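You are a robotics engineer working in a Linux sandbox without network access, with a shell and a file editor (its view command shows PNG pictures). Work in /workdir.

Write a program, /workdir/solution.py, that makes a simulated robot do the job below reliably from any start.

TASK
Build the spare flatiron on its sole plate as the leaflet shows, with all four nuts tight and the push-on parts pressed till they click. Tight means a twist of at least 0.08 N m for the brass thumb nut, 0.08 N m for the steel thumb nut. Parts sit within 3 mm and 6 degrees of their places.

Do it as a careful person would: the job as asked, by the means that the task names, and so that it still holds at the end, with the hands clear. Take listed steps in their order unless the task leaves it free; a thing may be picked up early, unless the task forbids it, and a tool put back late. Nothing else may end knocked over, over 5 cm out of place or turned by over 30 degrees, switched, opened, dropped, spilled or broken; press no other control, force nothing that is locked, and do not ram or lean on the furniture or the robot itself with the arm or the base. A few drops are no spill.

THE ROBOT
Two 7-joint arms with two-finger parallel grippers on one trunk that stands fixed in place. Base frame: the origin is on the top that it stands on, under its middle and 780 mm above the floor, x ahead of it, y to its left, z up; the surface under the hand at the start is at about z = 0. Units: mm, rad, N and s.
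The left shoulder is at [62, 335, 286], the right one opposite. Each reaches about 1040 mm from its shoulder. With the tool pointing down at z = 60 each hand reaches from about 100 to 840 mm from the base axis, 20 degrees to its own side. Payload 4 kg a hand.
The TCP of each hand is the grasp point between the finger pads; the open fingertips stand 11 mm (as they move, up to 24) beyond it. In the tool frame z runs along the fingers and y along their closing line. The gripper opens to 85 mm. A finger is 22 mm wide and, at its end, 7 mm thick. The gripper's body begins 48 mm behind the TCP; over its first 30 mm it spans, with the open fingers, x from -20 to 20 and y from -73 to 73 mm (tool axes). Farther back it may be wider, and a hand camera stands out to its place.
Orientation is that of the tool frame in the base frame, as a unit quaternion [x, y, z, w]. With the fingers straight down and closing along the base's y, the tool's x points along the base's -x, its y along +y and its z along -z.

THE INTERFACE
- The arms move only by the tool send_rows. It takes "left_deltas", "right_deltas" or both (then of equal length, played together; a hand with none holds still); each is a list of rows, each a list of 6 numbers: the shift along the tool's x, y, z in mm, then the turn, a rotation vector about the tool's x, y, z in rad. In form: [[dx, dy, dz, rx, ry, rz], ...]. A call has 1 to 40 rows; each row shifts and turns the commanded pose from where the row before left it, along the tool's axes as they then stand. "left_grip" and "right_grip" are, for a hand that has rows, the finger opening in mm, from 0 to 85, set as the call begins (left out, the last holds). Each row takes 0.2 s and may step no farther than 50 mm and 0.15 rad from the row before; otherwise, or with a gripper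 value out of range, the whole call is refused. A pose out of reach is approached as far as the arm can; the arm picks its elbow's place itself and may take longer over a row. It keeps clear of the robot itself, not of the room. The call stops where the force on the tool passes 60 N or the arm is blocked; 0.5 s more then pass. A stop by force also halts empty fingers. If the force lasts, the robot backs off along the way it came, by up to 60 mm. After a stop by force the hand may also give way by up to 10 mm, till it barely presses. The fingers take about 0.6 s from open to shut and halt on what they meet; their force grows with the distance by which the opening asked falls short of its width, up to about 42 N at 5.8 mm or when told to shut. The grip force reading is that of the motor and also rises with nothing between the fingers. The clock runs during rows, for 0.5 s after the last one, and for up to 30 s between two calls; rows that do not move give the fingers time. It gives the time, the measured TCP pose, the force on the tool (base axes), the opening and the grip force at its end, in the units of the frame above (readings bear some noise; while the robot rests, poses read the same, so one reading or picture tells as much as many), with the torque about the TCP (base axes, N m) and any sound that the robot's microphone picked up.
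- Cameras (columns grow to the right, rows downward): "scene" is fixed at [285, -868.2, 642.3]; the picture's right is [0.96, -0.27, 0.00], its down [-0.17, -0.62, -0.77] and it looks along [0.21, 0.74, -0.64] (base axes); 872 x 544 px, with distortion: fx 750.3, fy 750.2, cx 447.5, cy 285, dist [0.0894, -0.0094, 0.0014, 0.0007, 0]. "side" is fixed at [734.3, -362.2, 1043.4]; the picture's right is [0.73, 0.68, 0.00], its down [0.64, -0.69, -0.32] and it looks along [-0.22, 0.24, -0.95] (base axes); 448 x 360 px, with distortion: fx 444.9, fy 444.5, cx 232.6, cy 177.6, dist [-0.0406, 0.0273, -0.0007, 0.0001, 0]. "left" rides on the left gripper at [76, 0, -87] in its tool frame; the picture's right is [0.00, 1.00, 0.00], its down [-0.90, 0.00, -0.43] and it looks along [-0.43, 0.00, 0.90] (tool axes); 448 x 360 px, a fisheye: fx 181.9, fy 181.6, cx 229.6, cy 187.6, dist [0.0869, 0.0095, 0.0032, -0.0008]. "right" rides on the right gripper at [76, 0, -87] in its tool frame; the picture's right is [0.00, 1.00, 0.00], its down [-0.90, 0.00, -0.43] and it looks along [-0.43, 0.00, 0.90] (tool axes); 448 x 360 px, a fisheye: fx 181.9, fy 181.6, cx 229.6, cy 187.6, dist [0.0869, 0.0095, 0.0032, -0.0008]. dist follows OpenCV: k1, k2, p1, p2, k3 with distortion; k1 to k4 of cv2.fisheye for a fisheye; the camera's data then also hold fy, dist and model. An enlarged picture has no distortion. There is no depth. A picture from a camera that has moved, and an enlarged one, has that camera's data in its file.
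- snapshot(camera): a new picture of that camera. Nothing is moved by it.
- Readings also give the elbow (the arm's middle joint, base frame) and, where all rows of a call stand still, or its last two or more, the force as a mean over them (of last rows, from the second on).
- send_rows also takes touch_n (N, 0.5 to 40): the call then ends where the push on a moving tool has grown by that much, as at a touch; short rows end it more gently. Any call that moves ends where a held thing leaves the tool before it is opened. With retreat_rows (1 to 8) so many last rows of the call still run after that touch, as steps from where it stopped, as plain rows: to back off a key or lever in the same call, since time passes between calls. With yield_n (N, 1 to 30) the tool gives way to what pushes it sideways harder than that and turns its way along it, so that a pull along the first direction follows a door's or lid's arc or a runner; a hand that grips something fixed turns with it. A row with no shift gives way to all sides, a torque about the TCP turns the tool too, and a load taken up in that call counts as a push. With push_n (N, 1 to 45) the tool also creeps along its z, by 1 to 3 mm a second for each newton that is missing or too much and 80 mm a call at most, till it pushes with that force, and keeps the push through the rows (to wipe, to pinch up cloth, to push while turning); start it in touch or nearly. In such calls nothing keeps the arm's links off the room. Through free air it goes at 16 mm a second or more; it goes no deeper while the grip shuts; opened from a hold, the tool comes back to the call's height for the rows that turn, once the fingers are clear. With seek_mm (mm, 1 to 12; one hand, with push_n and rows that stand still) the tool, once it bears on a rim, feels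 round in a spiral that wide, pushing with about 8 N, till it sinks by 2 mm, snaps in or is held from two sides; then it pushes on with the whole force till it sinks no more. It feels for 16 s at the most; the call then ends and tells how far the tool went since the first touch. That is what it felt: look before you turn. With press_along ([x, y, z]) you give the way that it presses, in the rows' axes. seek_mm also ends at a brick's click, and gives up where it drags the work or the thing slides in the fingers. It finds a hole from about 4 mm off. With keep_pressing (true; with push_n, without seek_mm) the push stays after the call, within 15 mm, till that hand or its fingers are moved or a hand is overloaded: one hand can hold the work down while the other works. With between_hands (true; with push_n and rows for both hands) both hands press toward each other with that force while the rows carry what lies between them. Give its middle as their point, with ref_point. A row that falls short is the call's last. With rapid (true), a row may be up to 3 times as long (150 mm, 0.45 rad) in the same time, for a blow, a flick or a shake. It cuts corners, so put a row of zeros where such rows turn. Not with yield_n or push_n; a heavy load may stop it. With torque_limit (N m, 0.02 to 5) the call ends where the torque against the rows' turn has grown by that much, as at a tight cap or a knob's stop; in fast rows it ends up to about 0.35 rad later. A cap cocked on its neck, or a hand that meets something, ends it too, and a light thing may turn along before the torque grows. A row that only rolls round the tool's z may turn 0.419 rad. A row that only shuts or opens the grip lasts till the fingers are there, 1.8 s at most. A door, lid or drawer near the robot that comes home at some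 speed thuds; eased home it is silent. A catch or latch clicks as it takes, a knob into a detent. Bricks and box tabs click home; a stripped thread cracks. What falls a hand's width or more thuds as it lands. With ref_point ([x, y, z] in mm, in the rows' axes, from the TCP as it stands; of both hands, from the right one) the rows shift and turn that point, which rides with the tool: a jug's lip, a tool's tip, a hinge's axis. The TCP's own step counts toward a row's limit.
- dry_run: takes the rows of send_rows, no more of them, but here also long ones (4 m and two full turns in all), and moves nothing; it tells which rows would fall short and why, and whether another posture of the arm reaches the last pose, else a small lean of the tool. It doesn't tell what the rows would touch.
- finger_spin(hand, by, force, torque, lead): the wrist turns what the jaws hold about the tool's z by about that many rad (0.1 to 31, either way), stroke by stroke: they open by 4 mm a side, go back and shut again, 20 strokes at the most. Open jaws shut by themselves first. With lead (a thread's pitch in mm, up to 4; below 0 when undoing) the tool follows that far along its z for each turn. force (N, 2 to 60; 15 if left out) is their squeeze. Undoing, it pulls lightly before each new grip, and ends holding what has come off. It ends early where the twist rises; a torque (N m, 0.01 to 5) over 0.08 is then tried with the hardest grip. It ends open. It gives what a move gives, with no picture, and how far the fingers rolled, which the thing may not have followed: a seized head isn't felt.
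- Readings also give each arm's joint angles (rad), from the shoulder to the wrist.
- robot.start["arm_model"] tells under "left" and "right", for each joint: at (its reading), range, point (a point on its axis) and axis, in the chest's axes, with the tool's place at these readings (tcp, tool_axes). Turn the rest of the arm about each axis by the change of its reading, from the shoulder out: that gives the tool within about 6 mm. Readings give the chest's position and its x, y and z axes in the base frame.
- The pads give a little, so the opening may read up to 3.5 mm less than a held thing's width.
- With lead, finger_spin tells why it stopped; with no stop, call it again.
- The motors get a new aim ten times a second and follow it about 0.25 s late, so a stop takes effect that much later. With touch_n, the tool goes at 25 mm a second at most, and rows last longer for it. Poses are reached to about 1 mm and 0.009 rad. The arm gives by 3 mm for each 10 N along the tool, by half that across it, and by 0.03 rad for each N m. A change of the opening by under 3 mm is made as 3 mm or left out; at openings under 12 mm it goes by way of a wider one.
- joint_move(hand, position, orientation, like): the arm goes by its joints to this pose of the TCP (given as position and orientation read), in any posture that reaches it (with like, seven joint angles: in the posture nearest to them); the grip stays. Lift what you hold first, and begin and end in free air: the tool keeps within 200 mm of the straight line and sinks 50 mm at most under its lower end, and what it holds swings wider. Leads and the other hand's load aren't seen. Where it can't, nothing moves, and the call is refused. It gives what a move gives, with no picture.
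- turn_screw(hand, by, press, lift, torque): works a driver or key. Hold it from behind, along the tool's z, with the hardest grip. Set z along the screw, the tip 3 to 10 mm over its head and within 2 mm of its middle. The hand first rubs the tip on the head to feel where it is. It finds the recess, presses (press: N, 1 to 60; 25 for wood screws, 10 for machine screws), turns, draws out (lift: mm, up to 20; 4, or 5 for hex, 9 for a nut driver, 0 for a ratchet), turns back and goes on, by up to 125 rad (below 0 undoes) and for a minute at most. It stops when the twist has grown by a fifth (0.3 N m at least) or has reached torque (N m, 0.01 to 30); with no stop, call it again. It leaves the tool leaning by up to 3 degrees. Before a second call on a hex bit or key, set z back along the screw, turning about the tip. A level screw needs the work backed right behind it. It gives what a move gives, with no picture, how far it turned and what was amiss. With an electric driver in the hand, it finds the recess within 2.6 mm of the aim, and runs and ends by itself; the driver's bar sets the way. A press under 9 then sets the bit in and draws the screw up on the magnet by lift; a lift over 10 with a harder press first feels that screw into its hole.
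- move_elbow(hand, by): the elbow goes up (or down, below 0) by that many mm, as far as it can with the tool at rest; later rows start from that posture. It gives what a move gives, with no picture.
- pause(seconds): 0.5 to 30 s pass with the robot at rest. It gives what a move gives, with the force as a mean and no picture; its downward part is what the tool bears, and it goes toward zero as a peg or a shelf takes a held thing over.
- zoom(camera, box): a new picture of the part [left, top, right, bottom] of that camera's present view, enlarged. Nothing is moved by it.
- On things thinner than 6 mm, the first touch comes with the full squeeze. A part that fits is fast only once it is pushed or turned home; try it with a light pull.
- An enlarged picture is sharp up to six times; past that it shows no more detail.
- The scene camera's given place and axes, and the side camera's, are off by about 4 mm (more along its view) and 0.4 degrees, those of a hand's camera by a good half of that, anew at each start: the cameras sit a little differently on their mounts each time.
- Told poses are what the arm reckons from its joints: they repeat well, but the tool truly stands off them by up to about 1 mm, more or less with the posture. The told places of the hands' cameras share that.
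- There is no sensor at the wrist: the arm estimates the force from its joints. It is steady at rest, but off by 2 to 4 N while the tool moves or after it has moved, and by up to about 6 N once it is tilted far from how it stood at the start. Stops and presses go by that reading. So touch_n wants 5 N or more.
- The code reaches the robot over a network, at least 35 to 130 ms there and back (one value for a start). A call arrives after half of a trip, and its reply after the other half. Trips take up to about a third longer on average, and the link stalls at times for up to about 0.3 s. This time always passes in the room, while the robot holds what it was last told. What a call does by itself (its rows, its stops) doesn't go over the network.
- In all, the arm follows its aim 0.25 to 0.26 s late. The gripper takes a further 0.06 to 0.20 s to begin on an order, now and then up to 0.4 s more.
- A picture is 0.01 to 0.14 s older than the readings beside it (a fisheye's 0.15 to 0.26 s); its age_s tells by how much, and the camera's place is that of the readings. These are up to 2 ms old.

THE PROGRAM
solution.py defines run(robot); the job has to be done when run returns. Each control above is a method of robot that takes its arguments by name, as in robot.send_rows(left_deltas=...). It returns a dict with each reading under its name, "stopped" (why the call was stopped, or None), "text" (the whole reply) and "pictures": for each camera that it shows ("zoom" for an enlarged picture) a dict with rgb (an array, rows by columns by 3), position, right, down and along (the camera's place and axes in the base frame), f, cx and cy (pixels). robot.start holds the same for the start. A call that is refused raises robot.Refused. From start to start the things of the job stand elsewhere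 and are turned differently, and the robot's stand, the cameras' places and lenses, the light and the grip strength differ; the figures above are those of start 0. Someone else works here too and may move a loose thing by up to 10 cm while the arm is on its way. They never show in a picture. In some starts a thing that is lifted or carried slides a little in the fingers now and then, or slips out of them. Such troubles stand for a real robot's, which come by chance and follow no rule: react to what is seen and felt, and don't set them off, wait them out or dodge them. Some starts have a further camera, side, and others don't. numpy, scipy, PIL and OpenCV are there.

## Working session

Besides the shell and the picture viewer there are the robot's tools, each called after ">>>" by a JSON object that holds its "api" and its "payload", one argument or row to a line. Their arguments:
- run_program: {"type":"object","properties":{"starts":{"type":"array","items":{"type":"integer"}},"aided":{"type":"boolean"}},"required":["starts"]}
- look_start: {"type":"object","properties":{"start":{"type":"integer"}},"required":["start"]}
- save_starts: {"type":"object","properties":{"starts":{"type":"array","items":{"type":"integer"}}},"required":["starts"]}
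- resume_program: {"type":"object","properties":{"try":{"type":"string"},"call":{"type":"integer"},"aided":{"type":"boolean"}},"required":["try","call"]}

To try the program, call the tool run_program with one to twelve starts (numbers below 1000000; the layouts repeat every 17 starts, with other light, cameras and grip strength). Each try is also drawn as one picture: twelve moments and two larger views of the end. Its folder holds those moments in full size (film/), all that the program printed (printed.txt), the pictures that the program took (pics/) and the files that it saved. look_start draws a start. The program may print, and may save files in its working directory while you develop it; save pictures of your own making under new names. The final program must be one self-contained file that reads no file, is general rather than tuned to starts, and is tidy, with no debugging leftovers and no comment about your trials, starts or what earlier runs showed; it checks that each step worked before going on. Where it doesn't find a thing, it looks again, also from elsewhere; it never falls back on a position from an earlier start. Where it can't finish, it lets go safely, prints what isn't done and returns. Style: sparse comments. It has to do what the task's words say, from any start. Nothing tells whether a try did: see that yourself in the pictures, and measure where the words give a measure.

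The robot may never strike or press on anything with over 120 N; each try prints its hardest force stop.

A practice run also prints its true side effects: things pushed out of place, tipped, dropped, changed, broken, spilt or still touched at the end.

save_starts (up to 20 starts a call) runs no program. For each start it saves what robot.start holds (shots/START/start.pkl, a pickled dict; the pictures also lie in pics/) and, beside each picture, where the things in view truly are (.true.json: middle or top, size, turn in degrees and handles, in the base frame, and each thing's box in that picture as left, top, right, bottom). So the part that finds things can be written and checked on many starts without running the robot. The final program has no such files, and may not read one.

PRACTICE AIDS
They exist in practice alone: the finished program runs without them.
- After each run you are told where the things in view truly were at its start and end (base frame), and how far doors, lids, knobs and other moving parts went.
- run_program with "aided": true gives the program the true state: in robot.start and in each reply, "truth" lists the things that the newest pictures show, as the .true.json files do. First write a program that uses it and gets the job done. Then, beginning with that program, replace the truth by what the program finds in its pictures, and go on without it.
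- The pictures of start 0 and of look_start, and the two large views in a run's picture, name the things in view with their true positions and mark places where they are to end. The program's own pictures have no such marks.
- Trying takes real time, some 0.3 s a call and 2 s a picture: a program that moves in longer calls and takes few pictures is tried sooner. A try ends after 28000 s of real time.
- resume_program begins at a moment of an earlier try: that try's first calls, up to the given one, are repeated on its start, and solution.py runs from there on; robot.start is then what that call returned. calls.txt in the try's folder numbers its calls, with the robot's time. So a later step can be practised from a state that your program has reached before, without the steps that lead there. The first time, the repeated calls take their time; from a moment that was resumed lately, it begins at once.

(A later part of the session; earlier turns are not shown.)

```bash
cd /workdir && grep -v -E 'views #|was asked; the c \| $' runs/017_start0/log.txt | cut -c1-220
```

```text
[326 0s] ===== thermostat real 750 cpu 1
[331 560s] measure thermostat [-0.37 -0.19  0.21] [-0.3  -0.12 -0.15] [0.88]
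[331 560s] plan thermostat True right tool [ 0. -0. -1.] inner [ 7.   -0.   25.23] goal [-0.71 -0.71  0.   -0.    0.   -1.  ]
[334 564s] grip 17.9 41.8 [0.6 0.  1.2] [-0.25 -0.09 -0.46]
[339 573s] pins [-0.27  0.22 -0.57] [ 0.    0.   -0.14] 0.75
[341 574s] held [0.21 0.01 0.21] [-0.   -0.02  0.1 ] 0.83 17.9
[341 574s] held [-0.04  0.01  0.56] [-0.   -0.23  0.13] 0.84 17.9
[342 576s] over [-0.35 -0.38  9.04] [-0.1  1.1 -1.7]
[343 577s]    reply send_rows {'right_deltas': '4 rows', 'touch_n': 6} | stopped in row 4 (right hand): the force on the tool changed by as much as was asked; the  | 
[343 577s] touch [-0.22  0.55  0.45] [ 1.3 -0.2  0.6]
[346 580s] seated [0.06 0.73 1.46] [-0.53  0.97  0.25] 0.55
[346 580s] ===== on thermostat real 797 cpu 2
[346 580s] ===== spindle real 797 cpu 2
[352 600s] measure spindle [ 0.12  0.55 -0.74] [ 0.06  0.3  -0.06] [0.28 0.6 ]
[352 600s] plan spindle False right tool [-0.2   0.04 -0.98] inner [  0.   -22.03  15.25] goal [-0.2  -0.96  0.21 -0.04 -0.2  -0.98]
[355 604s] grip 11.5 41.4 [ 1.6 -0.1  1.1] [0.43 0.22 0.08]
[359 615s] held [-0.11  0.03 -0.08] [-0.   -0.69  0.02] 0.64 11.5
[359 615s] held [-2.99 -0.06  3.06] [ 0.2  -4.5  -0.24] 0.69 11.5
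[368 625s] measure spindle [ 2.33 -0.59 -0.33] [ 0.11 -0.03  0.08] [0.72]
[368 625s] plan spindle True right tool [ 0.04  0.2  -0.98] inner [ -0.01 -21.42  18.35] goal [-0.1   0.18  0.98 -0.49  0.85 -0.21]
[371 629s] grip 11.5 41.3 [1.2 1.1 1.1] [0.19 0.2  0.36]
[377 641s] pins [ 1.22  0.45 -0.07] [-0.  0. -0.] 0.69
[379 642s] held [-0.09 -0.02  0.01] [0.01 0.9  0.05] 0.6 11.5
[379 642s] held [ 1.9  -0.05 -2.58] [0.13 3.52 0.39] 0.66 11.5
[380 644s] over [0.05 0.03 9.96] [ 3.2 -2.3  1.8]
[381 645s]    reply send_rows {'right_deltas': '4 rows', 'touch_n': 6} | stopped in row 4 (right hand): the force on the tool changed by as much as was asked; the  | 
[381 645s] touch [-0.31 -0.15 -0.29] [ 2.9 -1.8  2.3]
[382 646s] press 8 [-0.4 -0.9  5.1] [-0.31 -0.21 -2.64] [ 0.   0.  -0.2] 11.5 False
[383 648s] press 16 [ 0.   0.2 10.4] [-0.77 -0.59 -6.24] [ 0.2 -0.5 -0.5] 11.5 False
[384 650s]    reply send_rows {'right_deltas': '8 rows'} |  | heard: snap
[384 650s] press 24 [ 0.  -0.3 21.2] [ -1.64  -1.15 -13.72] [-0.2 -0.5 -1.9] 11.5 False
[393 666s]    reply send_rows {'right_deltas': '5 rows', 'touch_n': 6} | stopped in row 5 (right hand): the force on the tool changed by as much as was asked; the  | 
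[393 666s] top [ 0.64 -0.25 -0.08]
[394 668s] press 12 [-0.2 -0.4  5.9] [-0.45 -0.33 -3.96] [ 0.4  0.5 -0.3] 0.0 False
[395 669s] press 22 [-0.8 -0.8 13.7] [-1.07 -0.81 -9.27] [ 0.6  0.9 -0.4] 0.0 False
[396 671s] press 32 [-1.1 -1.5 24.6] [ -2.07  -1.57 -17.27] [ 0.9  1.3 -0.6] 0.0 False
[397 674s] press 42 [-2.5 -2.2 38.2] [ -3.11  -2.41 -25.27] [ 1.9  1.8 -0.3] 0.0 False
[398 676s] press 50 [-2.7 -2.  47.7] [ -4.14  -3.21 -31.76] [ 3.1  3.5 -0.4] 0.0 False
[402 681s] seated [-0.88 -0.51 -1.1 ] [-0.32  0.09 -0.06] 0.87
[402 681s] ===== on spindle real 990 cpu 4
[402 681s] ===== block real 990 cpu 4
[411 696s] measure terminal block [-0.45 -0.14 -0.84] [ 0.9   0.22 -0.19] [0.7]
[411 696s] plan block True left tool [-0.  0. -1.] inner [-2.    0.   24.76] goal [-0.71 -0.71  0.   -0.    0.   -1.  ]
[414 700s] grip 42.0 41.9 [-1.5 -0.6  0.3] [-0.6  -0.43 -0.38]
[419 706s] pins [-0.88  0.15  0.28] [ 0.    0.   -0.47] 0.74
[421 708s] held [-0.47  0.06 -0.15] [-0.03 -0.26  0.01] 0.83 42.0
[421 708s] held [-0.46  0.2  -0.18] [-0.92 -0.36 -0.59] 0.83 42.0
[422 709s] over [ 0.16  0.34 12.61] [-0.8 -0.7  0.8]
[423 711s] touch [ 0.26  0.24 -0.19] [-0.2 -0.3  2. ]
[424 712s] press 8 [-0.6  0.6  3.4] [-0.24  0.28 -2.64] [ 0.2 -0.2  0. ] 42.0 False
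[425 714s] press 16 [-1.3  2.3 11.7] [-0.7   0.79 -6.8 ] [ 0.2 -0.3 -0.1] 42.0 False
[426 716s] press 24 [-1.8  3.6 23. ] [ -1.48   1.77 -13.56] [ 0.3 -0.4 -0.2] 42.0 False
[433 724s] top [ 0.22 -0.41  0.38]
[434 726s] press 12 [ 0.2 -0.4  5.9] [-0.37  0.42 -3.96] [-0.4  0.  -0.2] 0.0 False
[435 728s] press 22 [-1.7  2.  14.6] [-0.84  0.92 -9.27] [-0.4  0.  -0.4] 0.0 False
[436 730s] press 32 [-3.3  3.4 25.5] [ -1.78   2.   -17.27] [-0.5 -0.2 -0.5] 0.0 False
[437 732s] press 42 [-4.4  5.3 38.4] [ -2.92   3.25 -25.27] [-0.6 -0.5 -0.7] 0.0 False
[438 734s] press 50 [-5.   6.6 49.3] [ -4.04   4.55 -31.65] [-0.6 -0.6 -0.7] 0.0 False
[442 739s] seated [ 0.56 -0.51 -0.43] [-0.24 -0.32 -0.01] 0.86
[442 739s] ===== on block real 1120 cpu 5
[442 739s] ===== fuse real 1120 cpu 5
[451 758s] measure fuse [ 0.35  0.76 -0.39] [ 0.2  -0.07  0.03] [0.79]
[451 758s] plan fuse True right tool [ 0.  0. -1.] inner [ 0.    0.   26.32] goal [ 0.97  0.25 -0.   -0.    0.   -1.  ]
[454 762s] grip 12.0 41.8 [0.3 0.  1. ] [ 0.42 -0.41  0.33]
[459 770s] pins [-1.35 -0.52  0.56] [0. 0. 0.] 0.81
[461 772s] held [-0.21 -0.01  0.  ] [-0.01 -0.99 -0.  ] 0.76 12.0
[461 772s] held [-0.87 -0.02  0.96] [-0.19 -1.31 -0.02] 0.75 12.0
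[462 773s] over [-0.09  0.22  9.89] [0.5 0.9 0.4]
[463 774s]    reply send_rows {'right_deltas': '4 rows', 'touch_n': 6} | stopped in row 4 (right hand): the force on the tool changed by as much as was asked; the  | 
[463 774s] touch [-0.44  0.31  4.99] [ 0.5  0.2 -0.2]
[464 775s] press 8 [0.4 0.1 3.5] [-0.3  -0.21 -2.64] [ 0.3 -0.7 -1.2] 12.0 False
[465 777s] press 16 [-1.2 -0.6 11.8] [-0.73 -0.53 -6.76] [ 0.4 -0.7 -1.4] 12.0 False
[466 779s]    reply send_rows {'right_deltas': '6 rows'} |  | heard: snap
[466 779s] press 24 [-0.4  0.  16.6] [ -1.51  -1.04 -12.31] [ 0.4 -0.4 -5.2] 12.0 False
[473 787s]    reply send_rows {'right_deltas': '5 rows', 'touch_n': 6} | stopped in row 5 (right hand): the force on the tool changed by as much as was asked; the  | 
[473 787s] top [0.21 0.01 0.37]
[474 789s] press 12 [-0.9  0.4  7.1] [-0.46 -0.31 -3.96] [ 0.1  0.  -0.1] 0.0 False
[475 791s] press 22 [-1.5 -1.2 15.3] [-1.13 -0.66 -8.88] [ 0.3  0.3 -0.3] 0.0 False
[476 793s] press 32 [-3.3 -2.5 31.3] [ -2.23  -1.44 -16.88] [ 0.6  0.7 -0.4] 0.0 False
[477 795s] press 42 [-3.9 -3.3 41.4] [ -3.28  -2.19 -22.51] [ 0.8  0.9 -0.5] 0.0 False
[478 796s] press 50 [-4.5 -4.1 51.2] [ -4.27  -2.95 -27.08] [ 0.9  1.1 -0.6] 0.0 False
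[482 801s] seated [ 0.27 -0.29 -1.19] [-0.14  0.64  0.12] 0.84
[482 801s] ===== on fuse real 1267 cpu 7
[482 801s] ===== cover real 1267 cpu 7
[492 817s] measure cover [-0.16  0.5  -1.06] [-0.01  0.63 -0.07] [0.63]
[492 817s] plan cover True left tool [-0. -0. -1.] inner [-23.    0.   51.4] goal [-0.71 -0.7   0.   -0.    0.   -1.  ]
[495 821s] grip 58.0 41.1 [-1.2 -0.9  0.9] [-0.03  0.28  0.34]
[502 827s] pins [ 1.6   0.52 -0.35] [0.   0.   0.42] 0.87
[505 829s] held [-0.32 -0.14  0.09] [-0.75 -0.55 -0.02] 0.7 58.0
[505 829s] held [-0.3  -0.2  -0.02] [-0.99 -0.41 -0.05] 0.7 58.0
[506 831s] over [ 0.02  0.21 62.78] [-0.2 -0.8 -0.6]
[507 834s] touch [ 0.47 -1.29 -1.25] [-1.2 -0.1  4.1]
[511 838s] seated [-0.22 -1.5  -1.03] [-0.91  0.84 -0.2 ] 0.69
[511 838s] ===== on cover real 1320 cpu 8
[511 838s] ===== deck real 1320 cpu 8
[518 843s] measure deck [ 0.21  0.32 -0.78] [-0.95 -0.66 -0.03] [0.85]
[518 843s] plan deck True left tool [ 0. -0. -1.] inner [-23.   -0.   20.4] goal [-0.71 -0.7   0.   -0.    0.   -1.  ]
[521 847s] grip 58.0 41.4 [-1.4 -0.5 -0.2] [-0.04  0.13 -0.07]
[528 853s] pins [ 0.32 -0.23 -0.29] [0.   0.   0.06] 0.76
[531 855s] held [-0.07  0.07  0.3 ] [-0.04  0.04  0.23] 0.85 58.0
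[531 855s] held [-0.1   0.01  0.35] [-0.79 -0.02  0.28] 0.86 58.0
[532 856s] over [ 0.03 -0.11 23.13] [-1.6 -0.7  0. ]
[533 858s] touch [ 0.83 -0.7  -0.56] [-1.5  0.2  4.7]
[537 861s] seated [ 0.5  -0.42 -0.76] [ 0.15  0.16 -0.1 ] 0.92
[537 861s] ===== on deck real 1364 cpu 9
[537 861s] ===== front steel nut real 1364 cpu 9
[545 874s] measure steel nut [ 0.13  0.51 -0.08] [ 0.25 -0.41 -0.1 ] [0.75]
[545 874s] plan front steel nut True right tool [ 0.  0. -1.] inner [ 0.    0.   26.26] goal [ 0.97  0.26 -0.   -0.    0.   -1.  ]
[548 879s] grip 16.0 41.4 [0.2 0.4 2.1] [-0.02  0.43 -0.13]
[553 885s] pins [-0.36  0.1  -0.12] [-0. -0. -0.] 0.73
[555 887s] held [ 0.36  0.01 -0.02] [ 0.03 -0.09 -0.  ] 0.82 16.0
[555 887s] held [ 0.93 -0.03 -0.74] [ 0.69  0.36 -0.13] 0.83 16.0
[556 888s] over [ 0.31 -0.3  13.65] [ 0.  -0.6  1. ]
[557 889s]    reply send_rows {'right_deltas': '5 rows', 'touch_n': 6} | stopped in row 4 (right hand): the force on the tool changed by as much as was asked; the  | 
[557 889s] touch [-0.18 -0.16  5.35] [-0.5  1.6  2.7]
[560 892s] seated [-0.11 -0.04  5.59] [ 0.79  0.04 -0.21] 0.76
[560 892s] ===== on front steel nut real 1409 cpu 11
[560 892s] strokes right -245.71 2.79
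[569 905s] nut [-0.14 -0.13  4.88] 0.77 inf
[630 1055s] twist 1 [[-0.11 -0.07 -0.17 -0.17 -0.17 -0.08  0.05  0.08  0.08 -0.04 -0.03 -0.12 -0.06 -0.04]
 [16.   16.   16.   16.   16.   16.   16.   16.   16.   16.   16.   16.   16.   16.  ]]
[641 1068s] nut [-0.31 -0.12  0.73] 0.79 -1.0
[641 1068s] ===== rear steel nut real 1847 cpu 12
[646 1073s] measure steel nut [-0.29  0.19  0.12] [ 0.18 -0.83  0.41] [0.77]
[646 1073s] plan rear steel nut True right tool [ 0.  0. -1.] inner [ 0.    0.   25.26] goal [ 0.97  0.26 -0.   -0.    0.   -1.  ]
[649 1078s] grip 16.0 42.2 [-0.9  1.9 -0.6] [ 0.15  0.23 -0.02]
[654 1084s] pins [-0.89  0.46  0.17] [ 0.  0. -0.] 0.74
[656 1086s] held [ 0.12  0.01 -0.11] [-0.01 -0.05  0.  ] 0.86 16.0
[656 1086s] held [ 0.62  0.03 -0.79] [-0.04  0.21 -0.13] 0.87 16.0
[657 1087s] over [ 0.37 -0.51 13.48] [-1.5  0.8  2.5]
[658 1088s]    reply send_rows {'right_deltas': '5 rows', 'touch_n': 6} | stopped in row 4 (right hand): the force on the tool changed by as much as was asked; the  | 
[658 1088s] touch [0.16 0.14 5.28] [-0.5  0.4  2.3]
[661 1090s] seated [0.34 0.02 5.85] [ 0.2  -0.24 -0.17] 0.76
[661 1090s] ===== on rear steel nut real 1908 cpu 13
[661 1090s] strokes right -245.71 2.79
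[670 1102s] nut [ 0.21 -0.56  4.39] 0.72 inf
[716 1224s] nut [-0.51 -0.78  0.85] 0.78 -1.0
[716 1224s] ===== knob real 2241 cpu 14
[721 1228s] measure knob [-0.17 -0.21 -1.24] [-1.12 -0.11  2.23] [0.8]
[721 1228s] plan knob True right tool [ 0.  0. -1.] inner [ 0.   0.  25.5] goal [-0.5   0.87  0.   -0.    0.   -1.  ]
[724 1233s] grip 35.6 41.6 [-0.7  0.4  0.3] [ 0.21  0.37 -0.04]
[729 1238s] pins [ 1.58 -0.51 -0.46] [-0. -0. -0.] 0.72
[731 1240s] held [ 0.1   0.06 -0.32] [-0.05 -0.93  0.  ] 0.75 35.6
[731 1240s] held [ 0.68  0.05 -1.09] [-0.02 -0.31 -0.64] 0.79 35.6
[732 1241s] over [-0.1   0.47  9.83] [-0.4 -0.2  0.2]
[733 1243s]    reply send_rows {'right_deltas': '4 rows', 'touch_n': 6} | stopped in row 4 (right hand): the force on the tool changed by as much as was asked; the  | 
[733 1243s] touch [ 0.24 -0.66  0.23] [-0.2 -0.2  1.4]
[734 1244s] press 8 [ 0.3 -0.4  4.4] [-0.3  -0.22 -2.64] [-0.5  0.2 -0.2] 35.6 False
[735 1246s] press 16 [-0.5 -0.7  9.5] [-0.7  -0.58 -6.47] [-0.4  0.3 -0.4] 35.6 False
[736 1248s] press 24 [-2.3 -2.2 21.8] [ -1.66  -1.32 -14.44] [ 0.6  1.3 -1.1] 35.6 False
[743 1256s]    reply send_rows {'right_deltas': '5 rows', 'touch_n': 6} | stopped in row 4 (right hand): the force on the tool changed by as much as was asked; the  | 
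[743 1256s] top [-0.64  0.2   0.59]
[744 1257s] press 12 [-0.5  1.6  6.6] [-0.45 -0.33 -3.96] [ 0.4  0.4 -0.3] 0.0 False
[745 1259s] press 22 [-0.7  0.9 14.8] [-1.08 -0.55 -9.04] [ 1.2  0.9 -0.8] 0.0 False
[746 1261s] press 32 [-1.9  0.  25.8] [ -2.07  -1.11 -17.04] [ 1.8  1.3 -1.2] 0.0 False
[747 1264s]    reply send_rows {'right_deltas': '8 rows'} |  | heard: snap
[747 1264s] press 42 [-3.6 -2.  37.3] [ -3.2   -1.77 -25.04] [ 1.9  1.5 -2.2] 0.0 False
[748 1266s] press 50 [-4.4 -2.4 48.4] [ -4.42  -2.58 -32.03] [ 2.   1.5 -2.2] 0.0 False
[752 1271s] seated [ 0.17 -0.14 -1.01] [1.31 1.08 0.31] 0.73
[752 1271s] ===== on knob real 2364 cpu 16
[752 1271s] ===== handle real 2364 cpu 16
[759 1276s] measure handle [-0.16 -0.17 -0.79] [-0.15 -0.14 -0.15] [0.51 0.17]
[759 1276s] plan handle False right tool [ 0.49 -0.4  -0.78] inner [56.   11.25 23.83] goal [ 0.    0.63  0.78  0.    0.78 -0.63]
[762 1281s] grip 26.9 42.1 [-0.5  0.9  0. ] [-0.46  0.57  0.59]
[766 1287s] held [-1.09 -0.09 -0.15] [-0.01 -0.51  0.01] 0.64 26.9
[766 1287s] held [-1.2  -0.09 -0.09] [-0.02 -0.59  0.01] 0.64 26.9
[767 1289s]    reply send_rows {'right_deltas': '6 rows', 'touch_n': 6} | stopped in row 6 (right hand): the force on the tool changed by as much as was asked; the  | 
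[780 1311s] measure handle [-0.56 -0.87  0.17] [-0.2  -0.16  0.52] [0.1]
[780 1311s] Traceback (most recent call last):
  File "solution.py", line 1539, in run
    try: B.build(name)
         ~~~~~~~^^^^^^
  File "solution.py", line 1410, in build
    raise Trouble('not there')
<run_path>.Trouble: not there

[780 1311s] ===== end real 2435 cpu 18
```

```bash
cd /workdir && wc -l src/*.py dev/*.py && ls runs | tail -30
```

```text
   205 src/a_geom.py
   191 src/b_parts.py
   148 src/c_view.py
   257 src/d_arm.py
   207 src/e_plan.py
   416 src/g_job.py
    58 dev/base.py
    11 dev/build.py
    14 dev/e1.py
    35 dev/e2.py
    21 dev/e3.py
    49 dev/e4.py
    48 dev/e5.py
    55 dev/hooks.py
    12 dev/lib.py
    49 dev/m_cover.py
    31 dev/m_deck.py
    37 dev/m_finger.py
    26 dev/m_handle.py
    24 dev/m_plate.py
    49 dev/m_small.py
    40 dev/m_small2.py
    30 dev/m_sole.py
    43 dev/m_sole2.py
    17 dev/ortho.py
    83 dev/para.py
    14 dev/sheet.py
    10 dev/show.py
    17 dev/t_plan.py
    38 dev/truth.py
    25 dev/v.py
    23 dev/x1.py
    20 dev/x2.py
  2303 total
001_start0
003_start16
004_start0
005_start0
006_start1
006_start10
006_start13
007_start0
007_start10
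008_start0
009_start0
010_start0
011_start0
012_start0
013_start0
014_start0
015_start0
015_start1
016_start0
017_start0
```

```bash
cd /workdir && cat src/a_geom.py src/b_parts.py
```

```text
"""Builds the flatiron on its sole plate, in the leaflet's order. Units: mm, rad, N."""
from functools import lru_cache

import cv2
import numpy as np
from scipy.spatial import ConvexHull
from scipy.spatial.transform import Rotation

X, Y, Z = np.eye(3)
rad = np.radians


def unit(v):
    v = np.asarray(v, float)
    return v / np.maximum(np.linalg.norm(v, axis=-1, keepdims=True), 1e-12)


def turn(axis, angle=1.0):
    return cv2.Rodrigues(np.asarray(axis, float) * angle)[0]


def rotvec(R):
    return Rotation.from_matrix(R).as_rotvec()


def angle(a, b):
    return np.arccos(np.clip(np.dot(unit(a), unit(b)), -1, 1))


def pose(R=None, p=(0, 0, 0)):
    T = np.eye(4)
    T[:3, 3] = p
    if R is not None:
        T[:3, :3] = R
    return T


def shift(x, y, z):
    return pose(None, (x, y, z))


def inv(T):
    return pose(T[:3, :3].T, -T[:3, :3].T @ T[:3, 3])


def carry(T, points):
    return np.asarray(points, float) @ T[:3, :3].T + T[:3, 3]


def moved(T, d=(0, 0, 0), w=(0, 0, 0)):
    """T shifted by d and turned by w about its own origin, both in base axes."""
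    return pose(turn(w) @ T[:3, :3], T[:3, 3] + d)


def swing(a, b):
    """The smallest rotation that takes direction a to direction b."""
    axis = np.cross(unit(a), unit(b))
    if np.linalg.norm(axis) < 1e-9:
        axis = np.cross(a, X if abs(unit(a)[0]) < 0.9 else Y)
    return turn(unit(axis), angle(a, b))


def downward(yaw):
    c, s = np.cos(yaw), np.sin(yaw)
    return np.array([[c, s, 0], [s, -c, 0], [0, 0, -1.0]])


def heading(v):
    return np.arctan2(v[1], v[0])


def wrap(a):
    return (a + np.pi) % (2 * np.pi) - np.pi


def apart(A, B):
    """Distance and angle between two poses."""
    return np.linalg.norm(A[:3, 3] - B[:3, 3]), np.linalg.norm(rotvec(A[:3, :3].T @ B[:3, :3]))


def carry_all(poses, points):
    return np.einsum('nij,mj->nmi', poses[:, :3, :3], points) + poses[:, None, :3, 3]


def circle(r, n=32):
    a = np.arange(n) * 2 * np.pi / n
    return r * np.c_[np.cos(a), np.sin(a)]


def oblong(hx, hy, r, n=3):
    points = []
    for k, (sx, sy) in enumerate(((1, 1), (-1, 1), (-1, -1), (1, -1))):
        a = (k + np.linspace(0, 1, n + 1)) * np.pi / 2
        points.append(np.c_[sx * (hx - r) + r * np.cos(a), sy * (hy - r) + r * np.sin(a)])
    return np.vstack(points)


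def mirrored(half):
    half = np.array(half, float)
    return np.vstack([half[::-1], half * [1, -1]])


def ring(outline, z):
    return np.c_[outline, np.full(len(outline), float(z))]


class Shape:
    """A body made of convex lofts: its edges, coloured skin points and hulls."""

    def __init__(self, step=1.0):
        self.step = step
        self.edges = np.zeros((0, 14))
        self.skin = np.zeros((0, 6))
        self.colours = np.zeros(0, 'U8')
        self.corners = np.zeros((0, 3))
        self.hulls = []

    def _edge(self, a, b, n1, n2, crease):
        rows = []
        for a, b, n1, n2, crease in zip(a, b, n1, n2, crease):
            length = np.linalg.norm(b - a)
            k = max(1, int(round(length / self.step)))
            rest = np.r_[unit(b - a), n1, n2, crease, length / k]
            rows.append(np.c_[a + np.outer((np.arange(k) + 0.5) / k, b - a), np.tile(rest, (k, 1))])
        self.edges = np.vstack([self.edges] + rows)

    def _paint(self, points, normals, colour):
        self.skin = np.vstack([self.skin, np.c_[points, np.broadcast_to(normals, points.shape)]])
        self.colours = np.r_[self.colours, [colour] * len(points)]

    def loft(self, rings, colour='', at=np.eye(4), lines=(), sharp=50):
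        r = carry(at, np.array(rings))
        after = np.roll(r, -1, 1)
        sides = unit(np.cross(after[1:] - r[:-1], r[1:] - after[:-1]))
        up = np.broadcast_to(at[:3, 2], r[:1].shape)
        faces = np.concatenate([-up, sides, up])
        limit = np.cos(rad(sharp))
        for k in range(len(r)):
            crease = (np.sum(faces[k] * faces[k + 1], 1) < limit) | (k in lines)
            self._edge(r[k], after[k], faces[k], faces[k + 1], crease)
        for k, n in enumerate(sides):
            before = np.roll(n, 1, 0)
            self._edge(r[k], r[k + 1], before, n, np.sum(before * n, 1) < limit)
            height = np.linalg.norm(r[k + 1] - r[k], axis=1).mean()
            for j in range(len(n)):
                width = np.linalg.norm(after[k, j] - r[k, j])
                for s in self._spread(width):
                    t = self._spread(height)[:, None]
                    low, high = (r[i, j] + s * (after[i, j] - r[i, j]) for i in (k, k + 1))
                    self._paint(low + t * (high - low), n[j], colour)
        for k, normal in ((0, -at[:3, 2]), (-1, at[:3, 2])):
            middle = r[k].mean(0)
            rim = np.vstack([a + np.outer(self._spread(np.linalg.norm(b - a)), b - a)
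                             for a, b in zip(r[k], after[k])])
            for s in (0.55, 0.8):
                self._paint(middle + s * (rim - middle), normal, colour)
        points = r.reshape(-1, 3)
        self.corners = np.vstack([self.corners, points])
        self.hulls.append(np.unique(ConvexHull(points).equations.round(4), axis=0))
        return self

    def _spread(self, length):
        k = max(1, int(round(length / (2.5 * self.step))))
        return (np.arange(k) + 0.5) / k

    def lathe(self, profile, colour='', at=np.eye(4), lines=(), n=32):
        return self.loft([ring(circle(r, n), z) for r, z in profile], colour, at, lines)

    def prism(self, outline, z0, z1, colour='', at=np.eye(4)):
        return self.loft([ring(outline, z0), ring(outline, z1)], colour, at)

    def mark(self, outline, z, x=0.0, y=0.0, side=1):
        """A line on a level face, such as the rim of a hole."""
        a = ring(np.asarray(outline) + [x, y], z)
        n = np.tile(Z * side, (len(a), 1))
        self._edge(a, np.roll(a, -1, 0), n, n, np.ones(len(a)))
        return self

    def blocks(self, points, eye, margin=-0.25):
        """Which points this body hides from the eye (all in its own frame)."""
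        hidden = np.zeros(len(points), bool)
        for hull in self.hulls:
            near = points @ hull[:, :3].T + hull[:, 3] - margin
            far = hull[:, :3] @ eye + hull[:, 3] - margin
            with np.errstate(divide='ignore', invalid='ignore'):
                t = near / (near - far)
            enter = np.where(near > 0, np.where(far < 0, t, 2), 0).max(1)
            leave = np.where((near <= 0) & (far > 0), t, 1).min(1)
            hidden |= enter < leave
        return hidden

    def distance(self, points):
        return np.min([(points @ hull[:, :3].T + hull[:, 3]).max(1) for hull in self.hulls], 0)

    @property
    def bounds(self):
        return self.corners.min(0), self.corners.max(0)

    def contour(self, eye):
        """Indices of the edges that show from the eye."""
        e = self.edges
        ray = eye - e[:, :3]
        front1, front2 = np.sum(ray * e[:, 6:9], 1) > 0, np.sum(ray * e[:, 9:12], 1) > 0
        k = np.flatnonzero((front1 != front2) | (front1 & (e[:, 12] > 0)))
        return k[~self.blocks(e[k, :3], eye)]


# The iron's frame: origin on top of the sole at its thick post, x toward the tip.
SOLE_LINE = mirrored([(-95.3, 39.6), (-91.6, 43.3), (-30, 43.5), (-15, 43.0), (0, 41.7), (15, 39.25), (30, 35.6),
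                      (45, 31.0), (60, 25.35), (75, 18.35), (90, 9.9), (103.4, 1.5)])
PLATE_LINE = mirrored([(-66, 24), (-62, 28), (-30, 28), (-15, 27.7), (0, 26.45), (15, 24.1), (30, 20.75),
                       (45, 16.4), (67, 8.1)])
DECK_LINE = mirrored([(-91.7, 24.8), (-87.6, 28.9), (-30, 28.95), (-15, 28.75), (0, 27.8), (15, 26.05), (30, 23.5),
                      (45, 20.2), (60, 16.1), (75.8, 10.85)])
SKIRT_LINE = mirrored([(-95, 39), (-91, 43), (-30, 43), (-15, 42.6), (0, 41.3), (15, 38.8), (35, 33.8), (55, 27),
                       (78, 16.5), (102, 1.5)])
PLATE_HOLES = [(56, 0, 3.2), (-56, 0, 3.2), (18, 0, 3.2), (0, 0, 4.2), (-30, 19, 3.7), (-30, -19, 3.7)]
STUDS = [(56, 0, 2.3, 59.6), (-56, 0, 2.3, 59.6), (-30, 19, 2.45, 21.5), (-30, -19, 2.45, 21.5), (0, 0, 2.95, 25),
         (18, 0, 2.0, 26), (-78.5, 13, 1.9, 10), (-78.5, -13, 1.9, 10)]
SOLE_THICKNESS, BOARD_THICKNESS, THREAD = 7, 9, 1.0


def with_pin(shape, x, y, r, z0, z1, colour):
    return shape.lathe([(r, z0), (r, z1 - 0.55 * r), (0.62 * r, z1)], colour, shift(x, y, 0), n=16)


def with_holes(shape, z, holes):
    for x, y, r in holes:
        shape.mark(circle(r, 24), z, x, y)
    return shape


def drum(r, h, colour, top=0.0, bottom=0.0, bevel=0.35):
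    shape = Shape(0.7).lathe([(r - bevel, 0), (r, bevel), (r, h - bevel), (r - bevel, h)], colour, lines=(1, 2))
    if top:
        shape.mark(circle(top, 24), h)
    if bottom:
        shape.mark(circle(bottom, 24), 0, side=-1)
    return shape


def make_nut(r, h, colour):
    shape = Shape(0.7).lathe([(r - 0.6, 0), (r + 0.1, 0.7), (r + 0.1, h - 0.7), (r - 0.6, h)], colour, lines=(0, 3))
    return shape.mark(circle(2.82, 24), h).mark(circle(3.85, 24), 0, side=-1)


def make_sole():
    shape = Shape(1.2).prism(SOLE_LINE, -SOLE_THICKNESS, 0, 'metal')
    for x, y, r, h in STUDS:
        with_pin(shape, x, y, r, 0, h, 'metal')
    return shape


def make_jig():
    shape = Shape(2).prism(oblong(6, 29.4, 0.5, 1), -SOLE_THICKNESS, -2, 'brown', shift(-102.3, 0, 0))
    for side in (1, -1):
        shape.prism(oblong(27, 6.1, 0.5, 1), -SOLE_THICKNESS, -2, 'brown', shift(-57.15, side * 50.4, 0))
        front = pose(turn(Z, -side * rad(24)), (69.45, side * 28.56, 0))
        shape.prism(oblong(18, 6.3, 0.5, 1), -SOLE_THICKNESS, -2, 'brown', front)
    return shape


def make_cover():
    top = DECK_LINE * [0.996, 0.985]
    shape = Shape(1.2).loft([ring(SKIRT_LINE, 0), ring(SKIRT_LINE, 3), ring(top, 34)], 'metal')
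    return with_holes(shape.prism(top, 34, 40, 'metal'), 40, [(56, 0, 3.8), (-56, 0, 3.8), (0, 0, 7.8)])


def make_thermostat():
    shape = Shape(0.7).prism(oblong(19, 9, 2) + [8, 0], 0, 8, 'blue').lathe([(6, 8), (6, 11)], 'brass')
    for side in (1, -1):
        shape.prism(oblong(8.2, 1.75, 0.05, 1) + [17.8, side * 5.77], 8, 8.5, 'brass')
    return with_holes(with_pin(shape, 0, 0, 2.2, 11, 18, 'brass'), 8, [(18, 0, 2.65)])


def make_block():
    shape = with_pin(Shape(0.7).prism(oblong(7.9, 21, 1.8), 0, 12.4, 'brown'), 0, 0, 1.9, 12.4, 19, 'brass')
    return with_holes(shape, 12.4, [(0, 13, 2.63), (0, -13, 2.63)])


def make_bulb():
    dome = [(5.95 * np.cos(a), 11.2 + 5.6 * np.sin(a)) for a in np.linspace(0, 1.4, 5)]
    return Shape(0.7).lathe([(5.6, 0), (6, 0.4), (6, 7)], 'metal').lathe([(5.95, 7)] + dome, 'white')


def make_handle():
    shape = Shape(1.2)
    section = [(5, 44), (1.5, 45.5), (0, 49), (0, 59), (1.5, 62.5), (5, 64)]
    shape.loft([ring(oblong(74.3 - i, 12 - i, 5.3 - i), z) for i, z in section], 'red')
    for x in (56, -56):
        shape.lathe([(13.2, 0), (13.2, 13), (11.3, 31)], 'red', shift(x, 0, 0))
        shape.lathe([(11.3, 31), (12.2, 46)], 'red', shift(x, 0, 0))
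    shape.lathe([(8.8, 63.5), (8.8, 65)], 'black', shift(-58.5, 0, 0))
    shape.lathe([(6.3, 63.5), (6.3, 67.4)], 'brass', shift(54, 0, 0))
    return with_pin(with_pin(shape, -58.5, 0, 2.9, 65, 75.5, 'black'), 54, 0, 1.8, 67.4, 73.5, 'brass')


class Hold:
    """A way to pinch a part: the closing line (None: any across its axis) and the patch that the pads meet."""

    def __init__(self, line, width, low, high):
        self.line, self.width = line, width
        spans = [np.linspace(a, b, max(1, int(round(b - a)) + 1)) for a, b in zip(low, high)]
        self.patch = np.stack(np.meshgrid(*spans), -1).reshape(-1, 3)
        self.middle = self.patch.mean(0)


def round_holds(r, z0, z1, length=0):
    holds = [Hold(None, 2 * r, (0, 0, z0), (0, 0, z1))]
    if length:
        holds.append(Hold(Z, length, (-0.6 * r, -0.6 * r, length / 2), (0.6 * r, 0.6 * r, length / 2)))
    return holds


class Kind:
    """fit: 'loose', 'push' or 'screw'. turns: how many ways round it goes on (0: any)."""

    def __init__(self, name, shape, holds, fit='loose', turns=0, reversible=False):
        self.name, self.shape, self.holds = name, shape, holds
        self.fit, self.turns, self.reversible = fit, turns, reversible
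        low, high = shape.bounds
        self.middle, self.size = (low + high) / 2, high - low
        self.radius = np.linalg.norm(shape.corners - self.middle, axis=1).max()


SOLE = Kind('sole plate', make_sole(), [], turns=1)
JIG = Kind('jig', make_jig(), [], turns=1)
ELEMENT = Kind('heating element', with_holes(Shape(1.2).prism(PLATE_LINE, 0, 4, 'beige'), 4, PLATE_HOLES),
               [Hold(Y, 56, (-33, 0, 0), (-13, 0, 4))], turns=1)
PLATE = Kind('pressure plate', with_holes(Shape(1.2).prism(PLATE_LINE, 0, 7, 'black'), 7, PLATE_HOLES),
             [Hold(Y, 56, (-33, 0, 0), (-13, 0, 7))], turns=1)
BRASS = Kind('brass nut', make_nut(8, 10, 'brass'), round_holds(8, 0.5, 9.5, 10), 'screw')
STEEL = Kind('steel nut', make_nut(8.5, 12, 'metal'), round_holds(8.5, 0.5, 11.5, 12), 'screw')
SPACER = Kind('spacer', drum(7.1, 8, 'white', 3.55, 3.55), round_holds(7, 0.5, 7.5, 8), reversible=True)
THERMOSTAT = Kind('thermostat', make_thermostat(),
                  [Hold(Y, 18, (-3, 0, 0), (17, 0, 8)), Hold(X, 38, (8, -7, 0), (8, 7, 8))], turns=1)
SPINDLE = Kind('spindle', with_pin(drum(6, 23.5, 'yellow'), 0, 0, 2.8, 23.5, 30, 'metal'),
               round_holds(6, 0.5, 23), 'push')
BLOCK = Kind('terminal block', make_block(),
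             [Hold(Y, 42, (-6, 0, 0), (6, 0, 12)), Hold(X, 16, (0, -10, 0), (0, 10, 12))], 'push', turns=2)
FUSE = Kind('fuse', drum(6, 14, 'green', 4.4), round_holds(6, 0.5, 13.5, 14), 'push')
COVER = Kind('cover', make_cover(), [Hold(Y, 58, (-33, 0, 34), (-13, 0, 40))], turns=1)
DECK = Kind('deck', with_holes(Shape(1.2).prism(DECK_LINE, 0, 9, 'red'), 9, [(56, 0, 3.45), (-56, 0, 3.45), (0, 0, 7.1)]),
            [Hold(Y, 58, (-33, 0, 0), (-13, 0, 9))], turns=1)
KNOB = Kind('knob', drum(17.9, 12, 'black'), round_holds(18, 0.5, 11.5, 12), 'push')
HANDLE = Kind('handle', make_handle(),
              [Hold(Y, 24, (-10, 0, 49), (10, 0, 59)), Hold(Z, 20, (-10, -7, 54), (10, 7, 54)),
               Hold(X, 26.4, (56, 0, 0), (56, 0, 14)), Hold(X, 26.4, (-56, 0, 0), (-56, 0, 14))], 'push', turns=1)
BULB = Kind('bulb', make_bulb(), round_holds(6, 0.5, 11), 'push')
SLEEVE = Kind('cord sleeve', drum(8, 14, 'grey', bottom=4.6).lathe([(7.55, 14), (5.8, 37.7)], 'grey'),
              round_holds(8, 0.5, 14), 'push')
CAP = Kind('lamp cap', drum(9.45, 24.2, 'orange', bottom=7.6), round_holds(9.5, 0.5, 23.5, 24), 'push')


class Step:
    """A part, the earlier step whose part takes it (None: the sole), and its seat and pin tops in that one's frame."""

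    def __init__(self, kind, host, seat, pins):
        self.kind, self.host, self.seat, self.pins = kind, host, shift(*seat), np.array(pins, float)
        self.rise = self.pins[:, 2].max() - seat[2]


LONG_STUDS = [(56, 0, 59.6), (-56, 0, 59.6)]
LEAFLET = {
    'element': Step(ELEMENT, None, (0, 0, 0), LONG_STUDS),
    'plate': Step(PLATE, None, (0, 0, 4), LONG_STUDS),
    'left brass nut': Step(BRASS, None, (-30, 19, 11), [(-30, 19, 21.5)]),
    'right brass nut': Step(BRASS, None, (-30, -19, 11), [(-30, -19, 21.5)]),
    'spacer': Step(SPACER, None, (0, 0, 11), [(0, 0, 25)]),
    'thermostat': Step(THERMOSTAT, None, (0, 0, 19), [(0, 0, 25), (18, 0, 26)]),
    'spindle': Step(SPINDLE, 'thermostat', (0, 0, 11), [(0, 0, 18)]),
    'block': Step(BLOCK, None, (-78.5, 0, 0), [(-78.5, 13, 10), (-78.5, -13, 10)]),
    'fuse': Step(FUSE, 'block', (0, 0, 12.4), [(0, 0, 19)]),
    'cover': Step(COVER, None, (0, 0, 0), LONG_STUDS),
    'deck': Step(DECK, None, (0, 0, 40), LONG_STUDS),
    'front steel nut': Step(STEEL, None, (56, 0, 49), [(56, 0, 59.6)]),
    'rear steel nut': Step(STEEL, None, (-56, 0, 49), [(-56, 0, 59.6)]),
    'knob': Step(KNOB, 'spindle', (0, 0, 23.5), [(0, 0, 30)]),
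    'handle': Step(HANDLE, 'deck', (0, 0, 9), [(56, 0, 21), (-56, 0, 21)]),
    'bulb': Step(BULB, 'handle', (54, 0, 67.4), [(54, 0, 73.5)]),
    'sleeve': Step(SLEEVE, 'handle', (-58.5, 0, 65), [(-58.5, 0, 75.5)]),
    'cap': Step(CAP, 'bulb', (0, 0, -2.9), [(0, 0, 16.8)]),
}


class Body:
    def __init__(self, kind, T):
        self.kind, self.shape, self.pose = kind, kind.shape, T

    @property
    def middle(self):
        return carry(self.pose, self.kind.middle)

    @property
    def tilt(self):
        return angle(self.pose[:3, 2], Z)
```

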